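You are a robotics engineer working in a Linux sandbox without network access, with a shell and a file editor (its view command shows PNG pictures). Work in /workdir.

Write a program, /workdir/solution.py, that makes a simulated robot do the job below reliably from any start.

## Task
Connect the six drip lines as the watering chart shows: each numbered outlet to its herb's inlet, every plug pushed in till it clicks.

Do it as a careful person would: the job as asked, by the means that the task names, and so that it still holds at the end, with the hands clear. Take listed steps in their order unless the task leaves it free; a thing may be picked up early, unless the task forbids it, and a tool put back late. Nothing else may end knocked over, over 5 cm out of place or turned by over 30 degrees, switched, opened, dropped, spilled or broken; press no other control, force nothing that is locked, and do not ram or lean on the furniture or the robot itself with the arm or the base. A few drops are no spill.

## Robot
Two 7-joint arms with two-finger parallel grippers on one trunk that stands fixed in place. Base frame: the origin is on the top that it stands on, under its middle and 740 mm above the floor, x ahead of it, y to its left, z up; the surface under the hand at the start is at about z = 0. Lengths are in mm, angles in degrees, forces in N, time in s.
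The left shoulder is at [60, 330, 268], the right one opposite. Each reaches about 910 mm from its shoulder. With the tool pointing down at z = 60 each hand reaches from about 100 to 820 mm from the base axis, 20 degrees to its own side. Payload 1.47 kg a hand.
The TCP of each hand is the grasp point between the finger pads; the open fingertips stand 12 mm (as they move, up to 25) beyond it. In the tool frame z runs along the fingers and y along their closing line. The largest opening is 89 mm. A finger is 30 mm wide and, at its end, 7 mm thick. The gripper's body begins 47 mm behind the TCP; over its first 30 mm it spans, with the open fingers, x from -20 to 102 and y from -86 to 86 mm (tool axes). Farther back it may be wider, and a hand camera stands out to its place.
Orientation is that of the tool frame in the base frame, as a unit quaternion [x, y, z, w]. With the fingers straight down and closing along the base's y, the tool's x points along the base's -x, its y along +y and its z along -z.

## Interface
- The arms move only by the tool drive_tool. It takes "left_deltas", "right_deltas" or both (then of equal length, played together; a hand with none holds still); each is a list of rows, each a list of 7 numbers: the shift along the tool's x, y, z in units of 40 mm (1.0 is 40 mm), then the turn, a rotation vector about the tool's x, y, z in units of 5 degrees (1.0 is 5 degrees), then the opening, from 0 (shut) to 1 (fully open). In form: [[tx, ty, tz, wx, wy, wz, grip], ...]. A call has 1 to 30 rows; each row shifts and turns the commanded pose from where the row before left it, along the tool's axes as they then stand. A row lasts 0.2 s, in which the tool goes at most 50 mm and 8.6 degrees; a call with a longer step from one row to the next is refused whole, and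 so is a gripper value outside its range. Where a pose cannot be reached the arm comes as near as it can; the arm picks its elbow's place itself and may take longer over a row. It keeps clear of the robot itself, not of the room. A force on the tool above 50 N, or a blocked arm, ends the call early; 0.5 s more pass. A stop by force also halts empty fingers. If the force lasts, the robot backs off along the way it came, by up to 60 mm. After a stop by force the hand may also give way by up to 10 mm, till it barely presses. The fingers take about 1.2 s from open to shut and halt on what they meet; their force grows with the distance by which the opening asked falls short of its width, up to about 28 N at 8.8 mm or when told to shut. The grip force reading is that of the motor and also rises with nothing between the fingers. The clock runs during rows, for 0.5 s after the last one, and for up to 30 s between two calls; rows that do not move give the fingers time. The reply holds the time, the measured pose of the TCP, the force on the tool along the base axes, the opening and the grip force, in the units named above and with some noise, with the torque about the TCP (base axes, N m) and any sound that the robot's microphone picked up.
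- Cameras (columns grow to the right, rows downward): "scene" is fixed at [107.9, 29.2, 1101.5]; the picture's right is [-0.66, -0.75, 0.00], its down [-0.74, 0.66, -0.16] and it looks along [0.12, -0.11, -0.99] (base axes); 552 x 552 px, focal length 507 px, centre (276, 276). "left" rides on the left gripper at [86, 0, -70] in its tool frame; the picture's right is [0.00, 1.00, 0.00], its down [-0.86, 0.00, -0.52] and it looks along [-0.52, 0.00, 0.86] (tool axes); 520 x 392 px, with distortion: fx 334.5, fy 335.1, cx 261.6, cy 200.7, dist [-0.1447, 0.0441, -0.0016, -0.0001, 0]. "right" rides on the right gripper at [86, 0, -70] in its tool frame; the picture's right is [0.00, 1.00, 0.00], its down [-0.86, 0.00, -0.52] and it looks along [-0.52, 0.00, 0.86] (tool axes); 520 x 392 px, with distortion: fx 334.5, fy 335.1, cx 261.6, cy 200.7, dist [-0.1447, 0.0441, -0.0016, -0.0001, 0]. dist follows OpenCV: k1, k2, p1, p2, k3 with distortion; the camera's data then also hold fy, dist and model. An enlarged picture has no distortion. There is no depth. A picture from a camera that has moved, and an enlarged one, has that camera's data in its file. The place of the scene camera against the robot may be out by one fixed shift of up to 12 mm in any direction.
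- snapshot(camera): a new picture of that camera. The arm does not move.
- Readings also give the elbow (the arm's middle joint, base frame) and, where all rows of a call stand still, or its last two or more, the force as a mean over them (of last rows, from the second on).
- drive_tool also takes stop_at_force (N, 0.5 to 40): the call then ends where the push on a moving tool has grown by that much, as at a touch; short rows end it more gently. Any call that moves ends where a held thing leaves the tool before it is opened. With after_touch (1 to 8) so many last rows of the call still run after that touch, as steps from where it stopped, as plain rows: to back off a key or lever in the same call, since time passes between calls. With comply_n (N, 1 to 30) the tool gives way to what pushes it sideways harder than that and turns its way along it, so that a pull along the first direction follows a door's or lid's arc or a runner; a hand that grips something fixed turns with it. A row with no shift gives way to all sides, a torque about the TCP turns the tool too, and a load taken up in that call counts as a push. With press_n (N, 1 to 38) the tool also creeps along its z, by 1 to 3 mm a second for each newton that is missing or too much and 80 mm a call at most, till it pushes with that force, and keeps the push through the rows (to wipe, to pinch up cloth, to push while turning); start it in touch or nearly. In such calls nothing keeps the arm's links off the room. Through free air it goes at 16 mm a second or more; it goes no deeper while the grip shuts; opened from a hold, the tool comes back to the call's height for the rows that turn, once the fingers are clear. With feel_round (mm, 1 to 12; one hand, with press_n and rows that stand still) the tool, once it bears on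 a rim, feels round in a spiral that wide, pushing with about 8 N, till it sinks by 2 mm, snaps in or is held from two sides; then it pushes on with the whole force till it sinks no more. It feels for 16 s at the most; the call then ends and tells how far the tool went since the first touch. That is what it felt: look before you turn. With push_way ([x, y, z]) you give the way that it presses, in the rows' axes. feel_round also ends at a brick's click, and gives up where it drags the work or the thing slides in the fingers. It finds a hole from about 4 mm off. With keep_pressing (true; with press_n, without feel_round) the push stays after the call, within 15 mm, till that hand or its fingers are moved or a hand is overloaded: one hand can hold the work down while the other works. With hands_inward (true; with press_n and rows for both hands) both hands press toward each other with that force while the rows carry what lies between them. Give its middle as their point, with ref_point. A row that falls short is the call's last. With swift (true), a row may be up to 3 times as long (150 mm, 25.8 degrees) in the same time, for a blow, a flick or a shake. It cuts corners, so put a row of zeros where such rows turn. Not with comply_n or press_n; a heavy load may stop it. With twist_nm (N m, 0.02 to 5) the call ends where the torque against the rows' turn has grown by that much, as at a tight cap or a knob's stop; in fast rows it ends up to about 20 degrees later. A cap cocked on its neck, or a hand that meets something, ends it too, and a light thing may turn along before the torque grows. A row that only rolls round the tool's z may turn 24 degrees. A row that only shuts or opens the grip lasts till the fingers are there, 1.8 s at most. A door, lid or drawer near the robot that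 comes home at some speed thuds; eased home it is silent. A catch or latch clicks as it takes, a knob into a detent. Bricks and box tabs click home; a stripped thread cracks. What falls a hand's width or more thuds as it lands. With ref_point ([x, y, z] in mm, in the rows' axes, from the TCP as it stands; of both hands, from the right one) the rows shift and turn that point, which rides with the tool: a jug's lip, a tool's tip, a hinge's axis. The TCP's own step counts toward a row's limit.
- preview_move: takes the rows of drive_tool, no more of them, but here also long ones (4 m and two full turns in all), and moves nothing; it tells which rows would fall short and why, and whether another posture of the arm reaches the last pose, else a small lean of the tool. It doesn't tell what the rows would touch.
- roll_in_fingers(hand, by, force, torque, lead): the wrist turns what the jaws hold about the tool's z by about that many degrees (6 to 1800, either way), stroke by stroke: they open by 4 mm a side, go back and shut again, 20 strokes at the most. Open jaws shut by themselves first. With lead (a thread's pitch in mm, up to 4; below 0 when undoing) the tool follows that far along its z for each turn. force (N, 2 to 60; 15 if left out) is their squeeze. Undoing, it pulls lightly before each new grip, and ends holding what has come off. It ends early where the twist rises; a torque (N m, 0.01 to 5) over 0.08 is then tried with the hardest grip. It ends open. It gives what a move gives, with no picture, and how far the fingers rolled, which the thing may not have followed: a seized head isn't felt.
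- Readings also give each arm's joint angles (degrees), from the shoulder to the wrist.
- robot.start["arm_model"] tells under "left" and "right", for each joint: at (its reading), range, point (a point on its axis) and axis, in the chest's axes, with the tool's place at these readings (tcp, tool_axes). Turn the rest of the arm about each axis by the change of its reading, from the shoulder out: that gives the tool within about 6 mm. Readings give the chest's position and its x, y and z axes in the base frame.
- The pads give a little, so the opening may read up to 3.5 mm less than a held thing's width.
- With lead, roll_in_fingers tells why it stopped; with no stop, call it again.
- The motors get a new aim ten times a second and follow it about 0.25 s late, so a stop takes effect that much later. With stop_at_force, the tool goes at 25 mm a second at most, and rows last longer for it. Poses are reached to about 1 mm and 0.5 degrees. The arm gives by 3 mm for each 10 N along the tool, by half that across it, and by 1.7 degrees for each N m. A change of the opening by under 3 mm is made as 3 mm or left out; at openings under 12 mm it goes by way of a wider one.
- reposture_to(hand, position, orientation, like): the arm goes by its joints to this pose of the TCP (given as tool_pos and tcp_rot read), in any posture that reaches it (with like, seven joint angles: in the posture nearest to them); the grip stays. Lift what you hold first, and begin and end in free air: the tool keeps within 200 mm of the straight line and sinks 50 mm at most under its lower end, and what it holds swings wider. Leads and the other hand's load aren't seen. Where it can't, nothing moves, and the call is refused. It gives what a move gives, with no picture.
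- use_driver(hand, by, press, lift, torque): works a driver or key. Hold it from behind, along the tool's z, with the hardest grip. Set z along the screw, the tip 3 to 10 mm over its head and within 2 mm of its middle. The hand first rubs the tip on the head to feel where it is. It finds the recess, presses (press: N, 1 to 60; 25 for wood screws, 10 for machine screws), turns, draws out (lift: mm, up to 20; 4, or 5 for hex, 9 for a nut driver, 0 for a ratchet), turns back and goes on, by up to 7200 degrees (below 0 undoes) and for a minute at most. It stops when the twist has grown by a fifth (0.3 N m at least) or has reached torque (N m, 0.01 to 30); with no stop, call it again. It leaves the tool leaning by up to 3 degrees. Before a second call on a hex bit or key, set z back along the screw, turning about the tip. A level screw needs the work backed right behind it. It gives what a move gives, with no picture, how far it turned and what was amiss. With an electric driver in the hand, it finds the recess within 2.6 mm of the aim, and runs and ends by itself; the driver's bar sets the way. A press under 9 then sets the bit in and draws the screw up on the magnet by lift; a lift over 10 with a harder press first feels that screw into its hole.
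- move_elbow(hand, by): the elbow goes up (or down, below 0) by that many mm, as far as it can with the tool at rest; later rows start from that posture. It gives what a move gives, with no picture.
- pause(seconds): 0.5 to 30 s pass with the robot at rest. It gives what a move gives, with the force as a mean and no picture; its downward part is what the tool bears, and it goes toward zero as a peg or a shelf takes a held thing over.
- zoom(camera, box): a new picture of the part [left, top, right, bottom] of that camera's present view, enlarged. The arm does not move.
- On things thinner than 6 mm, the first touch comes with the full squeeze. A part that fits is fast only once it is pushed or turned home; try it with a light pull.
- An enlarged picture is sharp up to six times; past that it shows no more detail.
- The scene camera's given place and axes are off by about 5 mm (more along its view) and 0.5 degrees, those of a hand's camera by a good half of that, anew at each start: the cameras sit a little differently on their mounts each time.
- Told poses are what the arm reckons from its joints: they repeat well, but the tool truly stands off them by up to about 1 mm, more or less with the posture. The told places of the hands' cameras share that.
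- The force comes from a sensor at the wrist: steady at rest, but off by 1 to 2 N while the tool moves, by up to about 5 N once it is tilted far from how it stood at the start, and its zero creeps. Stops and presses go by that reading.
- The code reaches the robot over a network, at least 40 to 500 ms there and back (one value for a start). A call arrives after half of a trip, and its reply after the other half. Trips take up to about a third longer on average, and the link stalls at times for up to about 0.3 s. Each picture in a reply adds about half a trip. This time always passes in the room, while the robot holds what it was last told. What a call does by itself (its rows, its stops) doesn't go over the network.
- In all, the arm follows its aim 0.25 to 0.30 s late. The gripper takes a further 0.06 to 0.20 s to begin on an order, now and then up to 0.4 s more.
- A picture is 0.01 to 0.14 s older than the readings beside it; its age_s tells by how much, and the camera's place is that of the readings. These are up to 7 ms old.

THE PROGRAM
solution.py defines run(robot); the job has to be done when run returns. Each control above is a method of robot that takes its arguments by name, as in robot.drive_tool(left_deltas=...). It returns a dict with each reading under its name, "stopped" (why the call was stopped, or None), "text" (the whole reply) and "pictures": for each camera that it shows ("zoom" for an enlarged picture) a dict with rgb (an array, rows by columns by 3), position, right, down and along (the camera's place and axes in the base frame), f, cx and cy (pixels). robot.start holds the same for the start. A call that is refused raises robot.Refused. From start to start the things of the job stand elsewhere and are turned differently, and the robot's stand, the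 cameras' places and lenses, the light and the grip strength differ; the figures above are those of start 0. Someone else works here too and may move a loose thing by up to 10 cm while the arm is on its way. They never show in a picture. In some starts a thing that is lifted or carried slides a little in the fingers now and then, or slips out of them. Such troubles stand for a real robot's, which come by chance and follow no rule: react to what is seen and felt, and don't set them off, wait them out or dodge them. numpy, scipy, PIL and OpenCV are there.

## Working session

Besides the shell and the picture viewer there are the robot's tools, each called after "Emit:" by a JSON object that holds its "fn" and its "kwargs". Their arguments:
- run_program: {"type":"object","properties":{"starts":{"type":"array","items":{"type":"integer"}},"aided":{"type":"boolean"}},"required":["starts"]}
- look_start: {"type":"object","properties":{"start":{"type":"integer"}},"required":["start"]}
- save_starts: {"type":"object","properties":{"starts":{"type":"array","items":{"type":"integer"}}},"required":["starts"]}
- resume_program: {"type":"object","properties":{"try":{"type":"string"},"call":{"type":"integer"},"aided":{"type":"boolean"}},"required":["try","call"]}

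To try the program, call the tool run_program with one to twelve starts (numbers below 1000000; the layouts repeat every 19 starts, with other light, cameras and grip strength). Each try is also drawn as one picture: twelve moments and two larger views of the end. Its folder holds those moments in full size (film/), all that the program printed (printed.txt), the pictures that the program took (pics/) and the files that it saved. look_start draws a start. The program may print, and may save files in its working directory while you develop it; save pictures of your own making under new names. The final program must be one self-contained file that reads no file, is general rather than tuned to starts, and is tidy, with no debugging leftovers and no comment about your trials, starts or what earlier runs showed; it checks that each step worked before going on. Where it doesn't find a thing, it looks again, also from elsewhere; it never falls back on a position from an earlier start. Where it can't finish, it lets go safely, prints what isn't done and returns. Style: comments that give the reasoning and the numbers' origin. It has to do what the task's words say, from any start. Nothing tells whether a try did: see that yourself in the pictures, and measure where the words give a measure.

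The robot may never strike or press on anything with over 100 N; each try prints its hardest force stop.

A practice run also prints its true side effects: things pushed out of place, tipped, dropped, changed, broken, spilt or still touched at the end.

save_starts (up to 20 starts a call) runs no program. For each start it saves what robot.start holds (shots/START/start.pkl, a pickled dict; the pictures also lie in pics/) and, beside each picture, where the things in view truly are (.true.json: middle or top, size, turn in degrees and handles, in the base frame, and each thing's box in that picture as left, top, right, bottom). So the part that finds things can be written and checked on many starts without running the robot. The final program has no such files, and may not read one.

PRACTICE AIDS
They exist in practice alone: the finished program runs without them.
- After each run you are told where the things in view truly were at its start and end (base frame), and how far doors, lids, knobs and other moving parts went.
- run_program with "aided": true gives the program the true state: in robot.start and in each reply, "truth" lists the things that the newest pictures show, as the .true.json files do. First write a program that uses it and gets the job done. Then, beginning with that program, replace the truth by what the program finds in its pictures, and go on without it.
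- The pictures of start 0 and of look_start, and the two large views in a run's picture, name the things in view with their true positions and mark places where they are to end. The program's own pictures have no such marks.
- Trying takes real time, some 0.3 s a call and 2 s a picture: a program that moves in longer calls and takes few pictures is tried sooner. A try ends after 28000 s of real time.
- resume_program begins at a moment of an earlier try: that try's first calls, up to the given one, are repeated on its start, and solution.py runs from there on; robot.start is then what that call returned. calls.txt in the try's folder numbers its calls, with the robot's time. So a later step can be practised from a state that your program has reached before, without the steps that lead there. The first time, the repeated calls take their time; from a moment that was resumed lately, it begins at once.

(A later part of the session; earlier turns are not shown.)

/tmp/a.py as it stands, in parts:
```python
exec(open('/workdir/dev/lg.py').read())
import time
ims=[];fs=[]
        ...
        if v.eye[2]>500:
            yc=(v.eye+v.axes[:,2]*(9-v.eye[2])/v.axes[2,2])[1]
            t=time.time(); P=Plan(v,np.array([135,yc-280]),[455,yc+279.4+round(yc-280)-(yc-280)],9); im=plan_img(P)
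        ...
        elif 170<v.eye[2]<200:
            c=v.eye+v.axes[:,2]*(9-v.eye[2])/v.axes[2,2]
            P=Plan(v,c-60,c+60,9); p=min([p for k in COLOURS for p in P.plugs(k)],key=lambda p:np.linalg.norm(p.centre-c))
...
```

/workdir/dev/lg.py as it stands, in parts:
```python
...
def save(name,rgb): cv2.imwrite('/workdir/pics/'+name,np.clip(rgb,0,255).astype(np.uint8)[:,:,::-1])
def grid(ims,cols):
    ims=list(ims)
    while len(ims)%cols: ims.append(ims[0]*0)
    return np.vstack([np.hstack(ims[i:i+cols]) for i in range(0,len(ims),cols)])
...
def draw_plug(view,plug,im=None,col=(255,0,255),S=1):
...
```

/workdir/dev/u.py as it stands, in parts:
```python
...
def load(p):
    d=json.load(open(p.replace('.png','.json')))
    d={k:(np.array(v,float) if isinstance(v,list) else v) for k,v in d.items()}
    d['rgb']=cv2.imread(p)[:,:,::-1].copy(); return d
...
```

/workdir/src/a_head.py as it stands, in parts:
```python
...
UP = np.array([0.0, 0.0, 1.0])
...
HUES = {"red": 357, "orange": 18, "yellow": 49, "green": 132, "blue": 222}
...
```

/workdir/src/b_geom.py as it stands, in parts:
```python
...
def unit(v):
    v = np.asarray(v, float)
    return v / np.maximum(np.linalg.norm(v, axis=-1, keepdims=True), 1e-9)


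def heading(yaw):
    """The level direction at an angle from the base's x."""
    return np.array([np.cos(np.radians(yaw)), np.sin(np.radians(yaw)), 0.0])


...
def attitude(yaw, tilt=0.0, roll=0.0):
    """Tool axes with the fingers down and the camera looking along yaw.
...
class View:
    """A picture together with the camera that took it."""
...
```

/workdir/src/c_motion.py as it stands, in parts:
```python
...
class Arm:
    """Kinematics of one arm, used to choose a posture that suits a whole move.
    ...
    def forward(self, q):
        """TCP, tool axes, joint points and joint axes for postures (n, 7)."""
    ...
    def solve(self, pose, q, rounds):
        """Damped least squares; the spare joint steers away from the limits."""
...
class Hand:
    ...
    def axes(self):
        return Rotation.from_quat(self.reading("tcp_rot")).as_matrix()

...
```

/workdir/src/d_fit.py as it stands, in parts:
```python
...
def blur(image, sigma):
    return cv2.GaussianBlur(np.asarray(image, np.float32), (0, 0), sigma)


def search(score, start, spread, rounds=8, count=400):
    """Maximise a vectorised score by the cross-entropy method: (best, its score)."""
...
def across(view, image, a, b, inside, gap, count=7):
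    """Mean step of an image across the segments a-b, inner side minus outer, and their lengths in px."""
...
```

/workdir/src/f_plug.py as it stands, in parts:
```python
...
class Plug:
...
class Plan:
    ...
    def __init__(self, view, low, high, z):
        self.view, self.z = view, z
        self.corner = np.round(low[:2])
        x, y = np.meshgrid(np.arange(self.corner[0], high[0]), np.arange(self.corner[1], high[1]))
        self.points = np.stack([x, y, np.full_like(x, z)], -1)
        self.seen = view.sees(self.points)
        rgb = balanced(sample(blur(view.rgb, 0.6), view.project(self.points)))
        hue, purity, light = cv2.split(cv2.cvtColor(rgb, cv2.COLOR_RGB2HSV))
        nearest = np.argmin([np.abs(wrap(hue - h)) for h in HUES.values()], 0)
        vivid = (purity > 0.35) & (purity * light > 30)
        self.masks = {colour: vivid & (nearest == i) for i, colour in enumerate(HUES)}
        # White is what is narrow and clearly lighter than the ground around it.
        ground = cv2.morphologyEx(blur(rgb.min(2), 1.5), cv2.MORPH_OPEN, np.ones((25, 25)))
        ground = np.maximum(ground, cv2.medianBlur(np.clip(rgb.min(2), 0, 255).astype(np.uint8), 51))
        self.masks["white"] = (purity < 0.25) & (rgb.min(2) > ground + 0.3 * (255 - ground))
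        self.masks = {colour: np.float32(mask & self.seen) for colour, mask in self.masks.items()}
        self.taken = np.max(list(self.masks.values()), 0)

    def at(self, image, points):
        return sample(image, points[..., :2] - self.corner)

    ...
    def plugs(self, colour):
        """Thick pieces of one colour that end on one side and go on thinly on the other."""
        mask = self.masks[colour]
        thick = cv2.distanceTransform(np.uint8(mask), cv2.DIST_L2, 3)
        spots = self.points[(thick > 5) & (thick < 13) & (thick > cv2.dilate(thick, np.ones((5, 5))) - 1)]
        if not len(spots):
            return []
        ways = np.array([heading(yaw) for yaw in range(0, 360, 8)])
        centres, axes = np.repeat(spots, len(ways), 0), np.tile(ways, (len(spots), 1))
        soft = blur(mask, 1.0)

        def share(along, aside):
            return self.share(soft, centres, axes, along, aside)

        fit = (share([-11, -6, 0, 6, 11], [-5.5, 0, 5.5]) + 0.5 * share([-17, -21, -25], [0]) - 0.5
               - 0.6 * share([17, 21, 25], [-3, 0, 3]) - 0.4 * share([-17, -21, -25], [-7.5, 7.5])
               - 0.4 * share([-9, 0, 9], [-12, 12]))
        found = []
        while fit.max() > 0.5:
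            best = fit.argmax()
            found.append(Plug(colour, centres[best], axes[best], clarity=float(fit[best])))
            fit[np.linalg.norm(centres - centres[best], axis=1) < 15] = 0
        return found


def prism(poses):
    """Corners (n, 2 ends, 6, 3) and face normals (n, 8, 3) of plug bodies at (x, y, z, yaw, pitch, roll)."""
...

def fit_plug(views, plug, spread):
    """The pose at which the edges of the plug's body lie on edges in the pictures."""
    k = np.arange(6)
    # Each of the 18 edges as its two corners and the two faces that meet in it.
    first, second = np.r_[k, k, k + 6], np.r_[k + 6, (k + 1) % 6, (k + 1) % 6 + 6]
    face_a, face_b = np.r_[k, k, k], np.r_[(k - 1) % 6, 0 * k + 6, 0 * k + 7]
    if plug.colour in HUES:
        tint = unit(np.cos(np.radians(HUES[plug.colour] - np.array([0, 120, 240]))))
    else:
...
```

```bash
cd /workdir && cat >> dev/lg.py <<'E'
def middle(v,z=9):
    d=v.axes@np.r_[(v.size/2-v.centre)/v.focal,1]; return v.eye+d*(z-v.eye[2])/d[2]
E
sed -i 's/(v.eye+v.axes\[:,2\]\*(9-v.eye\[2\])\/v.axes\[2,2\])\[1\]/middle(v)[1]/; s/c=v.eye+v.axes\[:,2\]\*(9-v.eye\[2\])\/v.axes\[2,2\]/c=middle(v)/' /tmp/a.py && python3 /tmp/a.py
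```

```text
009_start0 19 0.23 [('red', [251.0, 110.0], 96, 0.82), ('orange', [328.0, 113.0], 88, 0.91), ('yellow', [269.0, 97.0], -112, 0.57), ('blue', [212.0, 186.0], -72, 0.54), ('white', [345.0, 198.0], 88, 0.97)]
009_start0 20 0.23 [('red', [221.0, -504.0], -88, 0.87), ('red', [221.0, -488.0], 72, 0.5), ('orange', [338.0, -502.0], -88, 0.8), ('orange', [336.0, -487.0], 112, 0.59), ('yellow', [275.0, -502.0], -88, 0.82), ('yellow', [273.0, -487.0], 112, 0.54), ('green', [232.0, -434.0], -104, 0.91), ('blue', [211.0, -411.0], -80, 0.88), ('white', [348.0, -418.0], -88, 0.95)]
   white [] 0.46 
       [346. 193.   9.] 88.0 0.0 0.0 cl 0.94 
       [345.5 190.2  21.7] 91.6 20.4 -24.7 cl 3.26 
       [345.5 193.    9.1] 90.8 0.7 1.0 cl 3.75 
       [345.5 193.4   8.6] 90.7 0.2 0.4 cl 3.89
   red [[254.0, 107.0, 9.0]] 0.45 
       [252. 106.   9.] 96.0 0.0 0.0 cl 0.78 
       [254.3 105.6   9.6] 88.1 0.1 -0.2 cl 3.44 
       [254.7 105.8   8.9] 89.1 0.1 -0.8 cl 3.02 
       [254.9 106.1   8.5] 88.1 0.3 -0.2 cl 3.93
009_start0 49 0.20 [('red', [251.0, 109.0], 96, 0.78), ('orange', [328.0, 112.0], 88, 0.9), ('yellow', [271.0, 111.0], 88, 0.96), ('yellow', [270.0, 95.0], -104, 0.5), ('green', [287.0, 174.0], 88, 0.94), ('blue', [211.0, 202.0], 88, 0.91), ('white', [345.0, 197.0], 88, 0.93)]
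009_start0 50 0.22 [('red', [221.0, -507.0], -88, 0.88), ('orange', [340.0, -505.0], -88, 0.82), ('orange', [338.0, -490.0], 112, 0.55), ('yellow', [276.0, -505.0], -88, 0.84), ('yellow', [274.0, -488.0], 112, 0.51), ('green', [233.0, -436.0], -104, 0.95), ('blue', [211.0, -413.0], -80, 0.95), ('white', [349.0, -420.0], -88, 0.96)]
   green [[236.0, -437.0, 9.0]] 0.43 
       [ 236. -437.    9.] -104.0 0.0 0.0 cl 0.97 
       [ 235.1 -438.9    2.3] -101.9 11.8 -26.6 cl 2.63 
       [ 236.6 -435.9    9.6] -100.9 0.1 -6.6 cl 3.06 
       [ 236.6 -436.1    9.3] -100.8 0.0 -6.4 cl 3.19
   blue [[213.0, -414.0, 9.0]] 0.44 
       [ 214. -414.    9.] -80.0 0.0 0.0 cl 0.98 
       [ 213.6 -413.9    7.9] -81.0 12.4 0.1 cl 3.29 
       [ 213.6 -412.6    9.1] -81.5 0.0 0.6 cl 3.48 
       [ 213.7 -412.9    8.8] -81.4 0.0 0.4 cl 3.68
009_start6 21 0.19 [('red', [202.0, 313.0], 88, 0.91), ('orange', [317.0, 302.0], 96, 0.9), ('yellow', [276.0, 295.0], 88, 0.9), ('yellow', [275.0, 280.0], -112, 0.51), ('green', [303.0, 374.0], 88, 0.94), ('blue', [233.0, 401.0], 88, 0.88), ('white', [355.0, 370.0], 88, 0.95)]
009_start6 22 0.21 [('red', [203.0, -305.0], -88, 0.89), ('orange', [338.0, -315.0], -88, 0.82), ('yellow', [253.0, -322.0], -88, 0.82), ('yellow', [252.0, -307.0], 104, 0.53), ('green', [294.0, -242.0], -88, 0.94), ('blue', [217.0, -216.0], -96, 0.93), ('white', [357.0, -246.0], -88, 0.94)]
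   white [] 0.44 
       [355. 369.   9.] 96.0 0.0 0.0 cl 0.83 
       [357.1 367.9   9.9] 90.7 0.0 0.3 cl 3.82 
       [356.9 368.    9.4] 90.4 -0.1 0.1 cl 3.75 
       [355.2 375.7   0.8] 94.3 4.7 22.2 cl 2.78
   red [[205.0, 312.0, 9.0]] 0.44 
       [205. 312.   9.] 88.0 0.0 0.0 cl 0.98 
       [204.5 311.2   9.4] 90.2 -0.2 0.2 cl 3.33 
       [204.4 311.2   9.5] 90.1 -0.4 0.4 cl 3.45 
       [204.4 311.7   8.9] 90.2 -0.1 0.2 cl 3.69
009_start6 52 0.19 [('red', [207.0, 312.0], 88, 0.94), ('red', [207.0, 296.0], -72, 0.51), ('orange', [321.0, 300.0], 96, 0.91), ('orange', [454.0, 479.0], 64, 0.52), ('yellow', [280.0, 294.0], 88, 0.93), ('green', [307.0, 372.0], 88, 0.96), ('blue', [238.0, 398.0], 88, 0.9), ('white', [359.0, 369.0], 88, 0.95)]
009_start6 53 0.20 [('red', [205.0, -305.0], -88, 0.91), ('orange', [340.0, -317.0], -88, 0.84), ('yellow', [253.0, -323.0], -88, 0.84), ('yellow', [253.0, -308.0], 104, 0.52), ('green', [296.0, -243.0], -88, 0.96), ('blue', [219.0, -216.0], -96, 0.95), ('white', [360.0, -248.0], -88, 0.96)]
   green [[296.0, -241.0, 9.0]] 0.43 
       [ 296. -241.    9.] -96.0 0.0 0.0 cl 0.96 
       [ 297.1 -240.1    8.6] -91.2 0.8 -0.2 cl 2.98 
       [ 296.9 -240.     8.9] -91.2 0.3 -0.4 cl 2.76 
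       [ 296.8 -240.4    8.5] -91.2 0.6 0.0 cl 3.04
   blue [[220.0, -215.0, 9.0]] 0.44 
       [ 221. -215.    9.] -88.0 0.0 0.0 cl 0.98 
       [ 220.8 -215.5    6.9] -91.6 12.1 -0.1 cl 2.99 
       [ 220.8 -213.9    9.2] -91.8 0.3 -0.3 cl 3.33 
       [ 220.8 -214.     9.1] -91.7 0.4 -0.1 cl 3.57
```

View /workdir/pics/a.png

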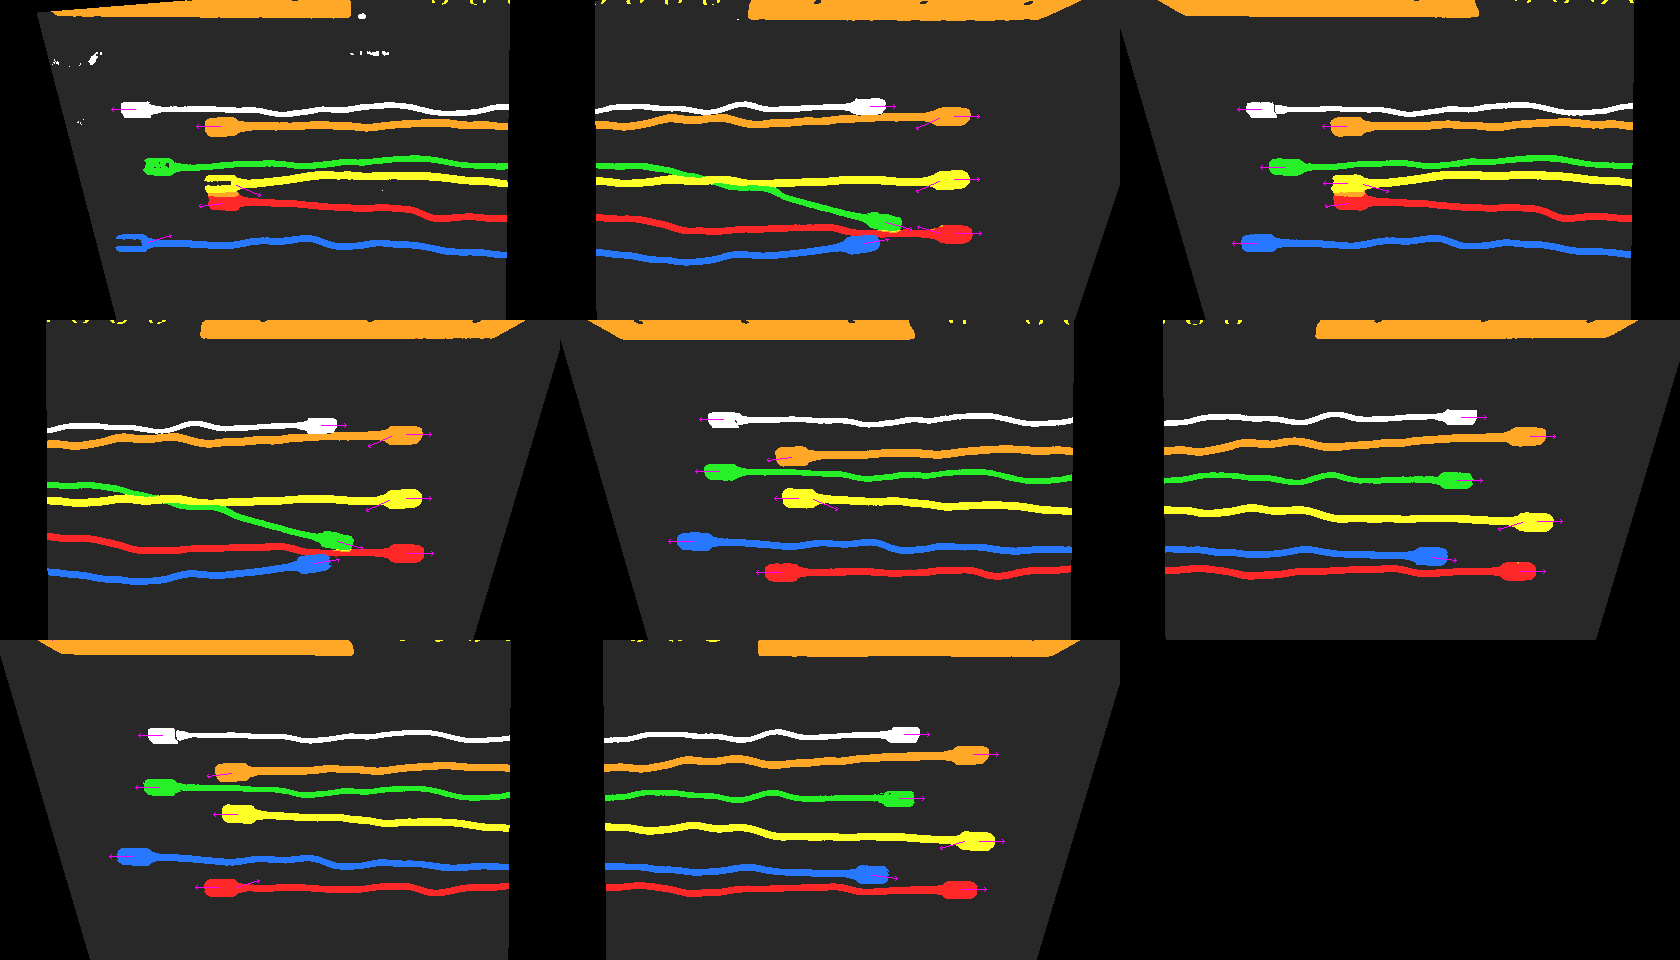

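View /workdir/pics/b.png

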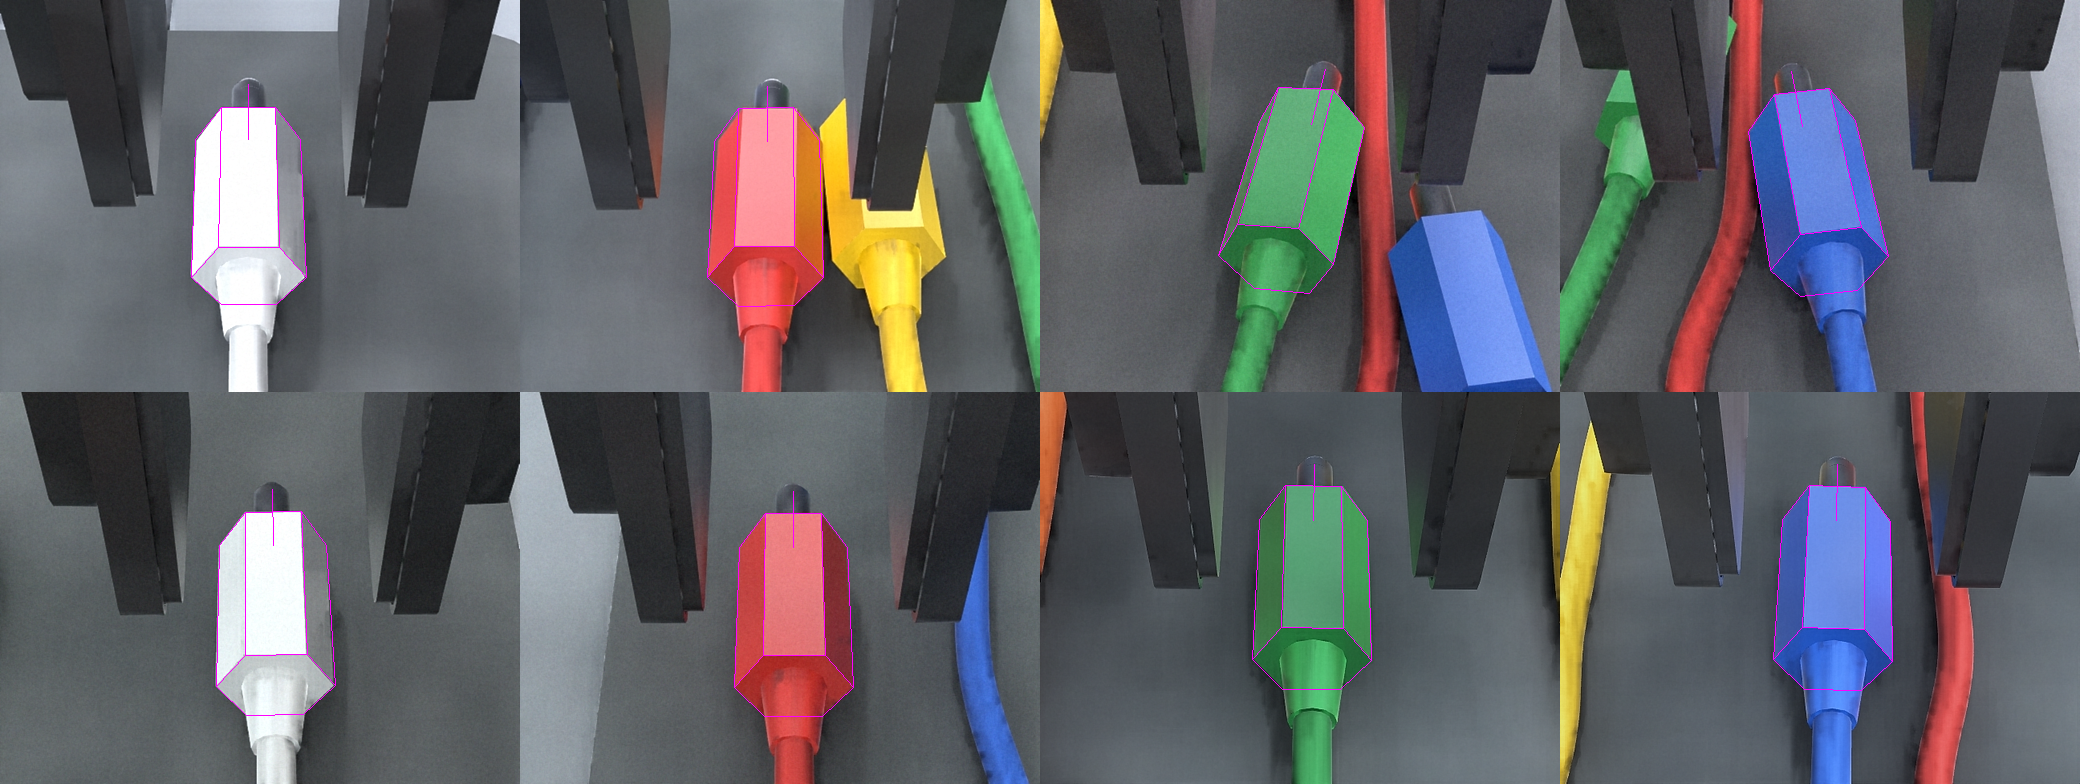

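```bash
cd /workdir && python3 - <<'E'
s=open('/workdir/src/f_plug.py').read()
old=s[s.index("        vivid = (purity"):s.index("    def at(self")]
new='''        chroma = purity * light
        vivid = (purity > 0.2) & (chroma > np.maximum(28, 0.4 * cv2.dilate(chroma, np.ones((5, 5)))))
        masks = {}
        for i, colour in enumerate(HUES):
            mask = vivid & (nearest == i)
            # A glint bleaches a plug's top face: light gaps in a colour belong to it.
            closed = cv2.morphologyEx(np.uint8(mask), cv2.MORPH_CLOSE, np.ones((9, 9))) > 0
            masks[colour] = mask | (closed & ~vivid & (light > blur(light, 3)))
        # White is what is narrow and clearly lighter than the ground around it.
        pale = np.uint8(np.clip(rgb.min(2), 0, 255))
        ground = np.maximum(cv2.morphologyEx(blur(pale, 1.5), cv2.MORPH_OPEN, np.ones((25, 25))),
                            cv2.medianBlur(pale, 51))
        masks["white"] = ((purity < 0.2) & (pale > ground + np.maximum(0.25 * (255 - ground), 14))
                          & ~np.any(list(masks.values()), 0))
        self.masks = {colour: np.float32(mask & self.seen) for colour, mask in masks.items()}
        self.taken = np.max(list(self.masks.values()), 0)

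'''
s=s.replace(old,new).replace("axis=1) < 15] = 0","axis=1) < 24] = 0")
old=s[s.index("def fit_plug"):]
new='''def edge_match(view, image, gap, tint, poses):
    """How well the edges of bodies at these poses lie on edges in the picture, with the tint inside."""
    k = np.arange(6)
    # Each of the 18 edges as its two corners and the two faces that meet in it.
    first, second = np.r_[k, k, k + 6], np.r_[k + 6, (k + 1) % 6, (k + 1) % 6 + 6]
    face_a, face_b = np.r_[k, k, k], np.r_[(k - 1) % 6, 0 * k + 6, 0 * k + 7]
    corners, normals = prism(poses)
    corners = corners.reshape(-1, 12, 3)
    facing = (normals * unit(view.eye - corners[:, np.r_[k, 0, 6]])).sum(-1)
    # Faces fade out as they turn away, so that the score has no jumps.
    shown = np.clip(0.5 + 4 * facing, 0, 1)
    a, b = shown[:, face_a], shown[:, face_b]
    step, length = across(view, image, corners[:, first], corners[:, second], poses[:, None, :3], gap, 5)
    edge = np.maximum(a, b) * np.arcsinh(np.linalg.norm(step, axis=-1) / 10)
    outline = np.abs(a - b) * np.arcsinh(step @ tint / 10)
    return (length * (edge + outline)).sum(1) / (length * np.maximum(a, b)).sum(1)


def fit_plug(views, plug, spread):
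    """The plug's pose in the pictures, sought within about spread (mm and degrees) of the given one."""
    tint = np.full(3, 1 / 3)
    if plug.colour in HUES:
        tint = unit(np.cos(np.radians(HUES[plug.colour] - np.array([0, 120, 240]))))
    guess, spread = np.array([*plug.centre, plug.yaw, plug.pitch, plug.roll]), np.array(spread, float)
    scales = [view.focal[0] / np.linalg.norm(plug.centre - view.eye) for view in views]
    # From blurred to sharp (mm). The body looks the same every 60 degrees, so two rolls cover all.
    fits = [(guess + [0, 0, 0, 0, 0, roll], 0) for roll in (0, 30)]
    for gap, reach in ((1.4, 1.0), (0.6, 0.5), (0.22, 0.2)):
        images = [blur(view.rgb, max(0.8 * gap * scale, 0.6)) for view, scale in zip(views, scales)]

        def score(poses):
            match = [edge_match(view, image, max(gap * scale, 0.8), tint, poses)
                     for view, image, scale in zip(views, images, scales)]
            # A blurred picture says little about depth and pitch: there the guess counts for more.
            return np.mean(match, 0) - 0.02 * gap ** 2 * (((poses - guess) / spread)[:, :5] ** 2).sum(1)

        fits = [search(score, pose, spread * reach, rounds=6, count=240) for pose, _ in fits]
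    pose, clarity = max(fits, key=lambda fit: fit[1])
    axis = np.cos(np.radians(pose[4])) * heading(pose[3]) + np.sin(np.radians(pose[4])) * UP
    return replace(plug, centre=pose[:3], axis=axis, roll=(pose[5] + 30) % 60 - 30, clarity=clarity)


'''
open('/workdir/src/f_plug.py','w').write(s.replace(old,new))
E
python3 /tmp/a.py | cut -c1-420
cat > /tmp/b.py <<'E'
exec(open('/workdir/dev/lg.py').read())
import json
rng=np.random.default_rng(1); ims=[]
for f in ['005_start1/pics/026','005_start1/pics/030','007_start1/pics/036','007_start1/pics/053']:
    j=json.load(open(f'/workdir/runs/{f}_zoom.json')); j['rgb']=cv2.imread(f'/workdir/runs/{f}_zoom.png')[:,:,::-1]; v=View(j)
    R=v.axes@np.array([[0,1,0],[-.857,0,-.515],[-.515,0,.857]]); p=v.eye-R@[86,0,-70]
    g=Plug('green',p+R@[-8,0,19.5],R@[-1,0,.087]); b=fit_plug([v],g,[3,1,3,2,6,12]); b=fit_plug([v],b,[1,1,1,2,3,12])
    print(f,b.centre,(b.centre-p)@R,'%.1f %.1f %.1f %.2f'%(b.yaw,b.pitch,b.roll,b.clarity)); ims.append(draw_plug(v,b)[::-1,::-1])
    for t in range(8):
        d=rng.normal(size=3)*[3,.7,3]; a=rng.normal()*.15
        q=fit_plug([v],replace(b,centre=b.centre+d,axis=unit(b.axis+a*UP),roll=rng.uniform(-30,30)),[3,1,3,2,8,12]); q2=fit_plug([v],q,[2,.5,2,2,6,12])
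        print('    ',d,'%5.1f'%np.degrees(a),q.tip-b.tip,'%.2f'%q.clarity,q2.tip-b.tip,'%.2f'%q2.clarity)
save('b.png',grid(ims,4))
E
python3 /tmp/b.py
```

```text
009_start0 19 0.23 [('red', [251.0, 110.0], 96, 0.82), ('orange', [328.0, 113.0], 88, 0.97), ('yellow', [271.0, 113.0], 88, 0.97), ('green', [288.0, 175.0], 88, 0.98), ('blue', [211.0, 203.0], 88, 0.94), ('white', [345.0, 198.0], 88, 0.97)]
009_start0 20 0.18 [('red', [220.0, -505.0], -88, 0.89), ('orange', [338.0, -502.0], -88, 0.86), ('yellow', [275.0, -502.0], -88, 0.86), ('green', [233.0, -435.0], -96, 0.9), ('blue', [211.0, -412.0], -80, 0.9), ('white', [348.0, -418.0], -88, 0.95)]
   white [] 0.87 
       [346. 194.   9.] 88.0 0.0 0.0 cl 0.98 
       [345.6 192.9   9.7] 90.5 0.1 0.5 cl 3.68 
       [345.6 193.    9.1] 90.5 -0.0 0.4 cl 3.77 
       [345.5 193.4   8.6] 90.7 0.1 0.3 cl 3.87
   red [[254.0, 107.0, 9.0]] 0.88 
       [253. 107.   9.] 88.0 0.0 0.0 cl 0.78 
       [254.3 105.6   9.4] 88.2 0.1 -0.2 cl 3.44 
       [254.7 105.8   8.9] 89.2 0.1 -0.9 cl 3.02 
       [255.  106.    8.6] 88.1 0.3 -0.3 cl 3.92
009_start0 49 0.18 [('red', [251.0, 108.0], 96, 0.78), ('orange', [328.0, 112.0], 88, 0.96), ('yellow', [271.0, 112.0], 88, 0.93), ('green', [288.0, 175.0], 88, 0.9), ('blue', [211.0, 202.0], 88, 0.9), ('white', [345.0, 197.0], 88, 0.94)]
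009_start0 50 0.20 [('red', [221.0, -507.0], -88, 0.91), ('orange', [339.0, -504.0], -88, 0.89), ('yellow', [275.0, -504.0], -88, 0.92), ('green', [233.0, -437.0], -104, 0.94), ('blue', [211.0, -414.0], -80, 0.95), ('white', [349.0, -420.0], -88, 0.97)]
   green [[236.0, -437.0, 9.0]] 0.93 
       [ 236. -437.    9.] -104.0 0.0 0.0 cl 0.97 
       [ 236.6 -435.7   10. ] -100.9 0.3 -6.5 cl 2.99 
       [ 236.6 -435.8    9.6] -100.9 0.0 -6.6 cl 3.08 
       [ 236.6 -436.1    9.3] -100.9 0.0 -6.4 cl 3.21
   blue [[213.0, -414.0, 9.0]] 0.88 
       [ 214. -414.    9.] -80.0 0.0 0.0 cl 0.98 
       [ 213.5 -412.5    9.4] -81.4 0.0 0.2 cl 3.41 
       [ 213.6 -412.6    9.1] -81.5 -0.1 0.5 cl 3.49 
       [ 213.7 -412.9    8.8] -81.5 -0.0 0.4 cl 3.69
009_start6 21 0.18 [('red', [202.0, 313.0], 88, 0.95), ('orange', [319.0, 302.0], 88, 0.95), ('yellow', [276.0, 295.0], 88, 0.96), ('green', [303.0, 374.0], 88, 0.93), ('blue', [233.0, 401.0], 88, 0.9), ('white', [355.0, 370.0], 88, 0.96)]
009_start6 22 0.19 [('red', [203.0, -305.0], -88, 0.92), ('orange', [338.0, -315.0], -88, 0.88), ('yellow', [252.0, -322.0], -88, 0.88), ('green', [294.0, -243.0], -88, 0.93), ('blue', [219.0, -217.0], -88, 0.95), ('white', [357.0, -246.0], -88, 0.94)]
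   white [] 0.92 
       [356. 370.   9.] 88.0 0.0 0.0 cl 0.88 
       [357.1 368.    9.6] 90.5 0.1 0.3 cl 3.82 
       [357.  368.    9.4] 90.4 -0.1 -0.1 cl 3.75 
       [356.8 368.5   8.9] 90.5 0.2 0.4 cl 4.16
   red [[205.0, 312.0, 9.0]] 0.88 
       [205. 312.   9.] 88.0 0.0 0.0 cl 0.98 
       [204.5 311.2   9.4] 90.2 -0.3 0.2 cl 3.33 
       [204.4 311.2   9.5] 90.0 -0.4 0.5 cl 3.45 
       [204.4 311.7   8.9] 90.2 0.1 0.1 cl 3.69
009_start6 52 0.16 [('red', [207.0, 311.0], 88, 0.97), ('orange', [323.0, 301.0], 88, 0.94), ('yellow', [280.0, 294.0], 88, 0.95), ('green', [307.0, 373.0], 88, 0.94), ('blue', [238.0, 399.0], 88, 0.92), ('white', [359.0, 369.0], 88, 0.95)]
009_start6 53 0.20 [('red', [204.0, -305.0], -88, 0.94), ('orange', [340.0, -316.0], -88, 0.92), ('yellow', [253.0, -322.0], -96, 0.91), ('green', [296.0, -244.0], -88, 0.96), ('blue', [220.0, -217.0], -88, 0.95), ('white', [360.0, -248.0], -88, 0.96)]
   green [[296.0, -241.0, 9.0]] 0.89 
       [ 298. -241.    9.] -88.0 0.0 0.0 cl 0.96 
       [ 297.1 -240.     8.9] -91.3 0.3 -0.1 cl 2.99 
       [ 296.9 -240.     8.9] -91.2 0.3 -0.6 cl 2.76 
       [ 296.8 -240.4    8.5] -91.2 0.5 0.0 cl 3.04
   blue [[220.0, -215.0, 9.0]] 0.87 
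       [ 220. -215.    9.] -96.0 0.0 0.0 cl 0.96 
       [ 220.8 -213.9    9.1] -91.9 0.3 -0.2 cl 3.11 
       [ 220.8 -213.9    9.2] -91.8 0.3 -0.3 cl 3.34 
       [ 220.8 -214.     9.1] -91.7 0.4 -0.2 cl 3.57
005_start1/pics/026 [309.8 277.1  75.9] [-5.  -1.5 24.2] 92.3 1.0 2.6 2.32
     [1.  0.6 1. ] -11.2 [ 0. -0. -0.] 2.32 [ 0.3 -0.6  0.4] 2.36
     [ 1.3 -0.4  1.7]   3.1 [ 0.3 -0.8  0.6] 2.36 [ 0.3 -0.9  0.6] 2.37
     [ 0.1  0.4 -2.2]  -1.4 [ 0.4 -0.7  0.4] 2.35 [ 0.3 -1.   0.6] 2.37
     [ 1.8  0.  -0.9]  -6.7 [ 0.3 -1.   0.6] 2.36 [ 0.3 -1.   0.7] 2.37
     [ 0.  -0.2  3.9]   8.7 [ 0.3 -0.9  0.6] 2.36 [ 0.3 -1.   0.6] 2.37
     [-5.7 -0.1 -1.3]   1.8 [ 0.3 -0.7  0.5] 2.35 [ 0.3 -0.9  0.5] 2.37
     [-0.4  1.5 -3.3]  -3.2 [ 0.   0.1 -0. ] 2.30 [ 0.3 -0.6  0.4] 2.35
     [ 1.9  0.5 -1.5] -14.2 [ 0.3 -0.7  0.4] 2.35 [ 0.3 -0.9  0.6] 2.37
005_start1/pics/030 [411.9 -43.5  33.2] [-8.2 -0.1 27.3] 3.8 0.9 22.8 1.57
     [ 0.3 -0.9 -2. ]  -0.6 [ 3.3  0.  -1.7] 1.70 [ 3.3 -0.  -2. ] 1.68
     [-0.3  0.1  0.1]  -4.4 [ 3.1  0.  -1.7] 1.70 [ 3.2 -0.  -2. ] 1.68
     [ 2.7  0.2 -2.5]   6.3 [ 3.2  0.  -1.6] 1.68 [ 3.3  0.  -1.9] 1.68
     [ 2.6 -0.8  2.7]  -0.2 [ 3.2  0.  -1.6] 1.70 [ 3.2  0.  -1.9] 1.68
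     [-0.9  0.   0.8]  -8.4 [-0.1 -0.   0.1] 1.58 [2.5 0.2 0.2] 1.67
     [ 0.6 -0.3  0.7]   6.5 [ 3.1  0.  -1.7] 1.70 [ 3.3  0.  -1.7] 1.68
     [ 0.8  0.9 -0.9]  -7.0 [ 3.3  0.  -1.7] 1.70 [ 3.3  0.  -2. ] 1.68
     [ 0.8  0.6 -1. ] -12.7 [ 3.1  0.  -1.7] 1.69 [ 3.3  0.  -1.7] 1.68
007_start1/pics/036 [416.7 -42.7  36.5] [-6.6 -0.3 26.2] 4.9 1.7 22.3 2.08
     [-1.3  0.5  0.6] -14.0 [-0.2 -0.  -0. ] 2.07 [-0.  0.  0.] 2.08
     [ 2.7  0.5 -1.9]  -0.0 [ 5.2 -0.1 -1.7] 2.18 [ 6.6 -0.4 -3. ] 2.19
     [1.4 0.6 0.8]  -0.8 [-0.   0.   0.1] 2.07 [ 0. -0.  0.] 2.07
     [ 3.2 -1.6 -0.4]   0.3 [ 5.  -0.1 -1.7] 2.18 [ 6.7 -0.3 -2.8] 2.21
     [ 1.  -0.5  2.6]  -1.1 [-0.1 -0.1  0.1] 2.08 [-0.1 -0.1  0. ] 2.07
     [ 3.7  0.3 -2.6] -13.0 [ 5.  -0.1 -1.7] 2.17 [ 5.  -0.1 -1.7] 2.17
     [-0.3 -0.5  0.4]  -1.6 [ 0.1 -0.1 -0.2] 2.07 [-0.1 -0.   0. ] 2.07
     [ 0.1  0.  -2.1]   4.0 [-0. -0.  0.] 2.07 [-0.3 -0.   0.2] 2.07
007_start1/pics/053 [440.  -41.7  29.8] [-14.1   0.1  32.7] 1.2 6.4 25.4 2.20
     [ 2.   1.1 -4.6] -21.2 [ 1.8 -0.8 -7.7] 2.00 [ 1.4 -0.8 -7.3] 2.00
     [ 7.6 -0.7 -3.8]   5.1 [ 9.2  0.8 -4.1] 2.17 [ 9.4  0.8 -4.1] 2.16
     [-1.5 -0.2  1.6]  -3.5 [-7.4  0.4 -1.3] 2.15 [-7.5  0.4 -1.2] 2.18
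     [-0.5 -0.6 -1. ]  -8.2 [-7.3  0.4 -1.4] 2.13 [-7.5  0.4 -1.3] 2.18
     [-3.4 -0.8  4.4]  -0.5 [-7.4  0.4 -1.3] 2.16 [-7.4  0.4 -1.2] 2.18
     [ 1.5 -0.3 -0.7]   3.7 [ 0.4 -0.4 -5.2] 2.00 [ 0.5 -0.4 -5.3] 2.00
     [-3.5  0.6 -1.8]  -9.1 [-7.4  0.4 -1.3] 2.14 [-7.4  0.4 -1.4] 2.18
     [ 6.4 -0.6 -1.2]  14.0 [ 0.7  0.1 -0.3] 2.18 [ 0.5  0.  -0.2] 2.20
```

View /workdir/pics/b.png

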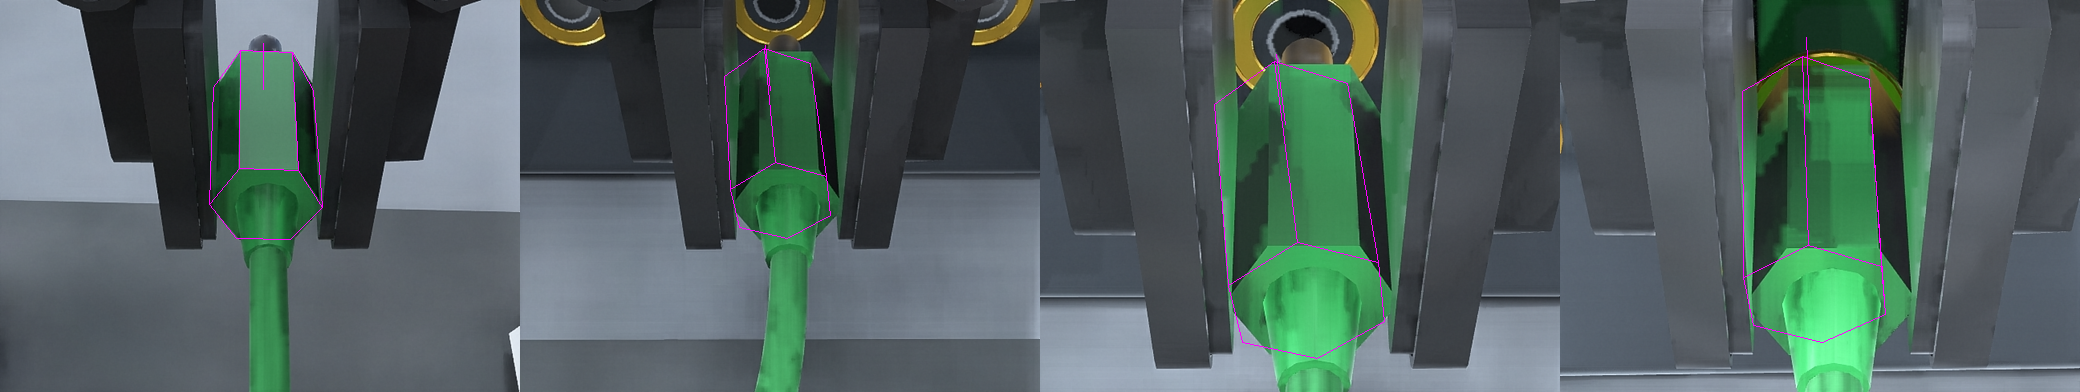

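```bash
cd /workdir && cat > /tmp/c.py <<'E'
exec(open('/workdir/dev/lg.py').read())
d=pickle.load(open('/workdir/shots/0/start.pkl','rb'))
a=Arm(d['arm_model']['left'],np.array(d['chest position']),np.array(d['chest axes']))
def dev(q0,q1):
    q=np.linspace(q0,q1,30).astype(float); t=a.forward(q)[0]; u=unit(t[-1]-t[0]); r=t-t[0]; r-=np.outer(r@u,u)
    return '%.0f %.0f'%(np.linalg.norm(r,axis=1).max(), min(t[0,2],t[-1,2])-t[:,2].min()), t.max(0), t.min(0)
park=(np.array([280,500,300.]),attitude(90))
q,ok=a.solve(park,np.array([[-38,-45,0,135,0,90,-128],[-70,-45,30,135,-150,-70,30]]),30); print(q,ok)
for hub in ([-35,-45,0,135,-80,0,-45],[-35,-40,0,140,-80,0,-45],[-35,-35,0,145,-80,0,-45]):
    print(hub,a.forward(np.array([hub],float))[0]); print(dev(q[0],hub)); print(dev(q[1],hub)); print(dev([30,-68,-41,128,-40,109,-93],hub)); print(dev([-150,-30,100,115,-150,-70,10],hub))
cam=np.array([86,0,-70.])
for ey,roll in ((40,0),(190,0),(190,23),(250,15)):
  for ez in (390,360):
    A=attitude(0,0,roll); pose=(np.array([135,ey,ez])-A@cam,A)
    q,ok=a.solve(pose,np.array([[40,-45,0,135,0,90,-140],[10,-45,30,135,-150,-70,30]]),30); print(ey,roll,pose[0],q[0],q[1],ok)
print(d['arm_model']['left'])
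E
python3 /tmp/c.py
```

```text
[[ -37.9  -40.1    0.1  139.4    0.1   80.7 -127.8]
 [-108.6  -20.6   54.2  116.2 -162.9  -76.8   29.8]] [ True  True]
[-35, -45, 0, 135, -80, 0, -45] [[446.2 509.2 602.9]]
('127 0', array([446.2, 630.7, 602.9]), array([280., 500., 300.]))
('128 2', array([497.4, 509.2, 602.9]), array([280. , 464.8, 298.5]))
('123 0', array([446.2, 634.9, 625.3]), array([231.6, 509.2, 333.4]))
('137 0', array([531. , 509.2, 602.9]), array([343.5, 459. , 186.4]))
[-35, -40, 0, 140, -80, 0, -45] [[469.8 525.7 513.1]]
('122 0', array([469.8, 633.8, 513.7]), array([280., 500., 300.]))
('103 4', array([498.7, 525.7, 513.1]), array([280. , 473.2, 296.1]))
('121 0', array([469.8, 628.8, 556.6]), array([231.6, 525.7, 333.4]))
('110 0', array([522.8, 525.7, 514.3]), array([343.5, 475.5, 186.4]))
[-35, -35, 0, 145, -80, 0, -45] [[479.4 532.5 421.7]]
('121 0', array([479.4, 634.4, 428.7]), array([280., 500., 300.]))
('77 8', array([497.9, 532.5, 427.1]), array([280. , 475.4, 292.3]))
('126 0', array([479.4, 622.7, 496.1]), array([231.6, 532.5, 333.4]))
('86 0', array([513.6, 532.5, 429.9]), array([343.5, 482.9, 186.4]))
40 0 [221.  40. 320.] [  48.2  -29.3    9.9  128.7    4.9   80.2 -124. ] [  18.2    1.1   43.5  100.9 -180.8  -78.3   61.8] [ True  True]
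40 0 [221.  40. 290.] [  48.5  -29.3   10.   133.6    5.1   75.4 -124. ] [  18.8    1.3   42.9  105.6 -180.9  -73.5   62. ] [ True  True]
190 0 [221. 190. 320.] [  40.3  -53.4    0.4  142.6    0.3   90.8 -139.4] [ -16.7  -31.3   34.9  124.8 -162.5  -82.1   11.7] [ True  True]
190 0 [221. 190. 290.] [  40.4  -54.8    0.4  148.2    0.3   86.6 -139.4] [ -20.2  -33.    37.8  129.9 -160.1  -78.1    8.5] [ True  True]
190 23 [221.  217.4 325.6] [  42.3  -42.1    7.3  135.8  -10.8  103.  -133.8] [ -36.   -37.8   55.6  120.9 -172.1  -88.    11. ] [ True  True]
190 23 [221.  217.4 295.6] [  42.4  -42.8    7.5  141.   -10.4   98.6 -132.9] [ -36.7  -39.    57.9  125.3 -170.1  -83.7   11.3] [ True  True]
250 15 [221.  268.1 322.4] [  37.9  -54.8    0.5  142.2  -11.5  101.8 -143.3] [ -28.5  -37.2   37.6  127.8 -173.3  -84.     2.1] [ True  True]
250 15 [221.  268.1 292.4] [  37.6  -56.4    0.6  147.8  -11.4   97.8 -142.7] [ -29.2  -38.    39.7  132.6 -171.7  -79.5    2.2] [ True  True]
{'at': [13.77, 13.74, 25.6, 88.74, -6.16, 78.84, -139.98], 'range': [[-175.0, 175.0], [-116.0, 118.0], [-175.0, 175.0], [-3.0, 181.0], [-175.0, 175.0], [-95.0, 178.0], [-175.0, 175.0]], 'point': [[60.0, 330.0, 0.0], [60.0, 330.0, 0.0], [127.6, 313.4, 284.7], [166.8, 280.5, 273.4], [441.3, 61.6, 283.0], [441.3, 61.6, 283.0], [499.8, 13.0, 186.1]], 'axis': [[0.0, 0.0, -1.0], [0.238, 0.9713, 0.0], [-0.2306, 0.0565, -0.9714], [0.6223, 0.776, -0.1026], [-0.7529, 0.6293, 0.1927], [0.6417, 0.7669, 0.0027], [-0.0024, -0.0015, 1.0]], 'slides': [False, False, False, False, False, False, False], 'tcp': [500.2, 13.2, 36.3], 'tool_axes': [[-1.0, -0.0017, -0.0024], [-0.0017, 1.0, 0.0015], [0.0024, 0.0015, -1.0]]}
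```

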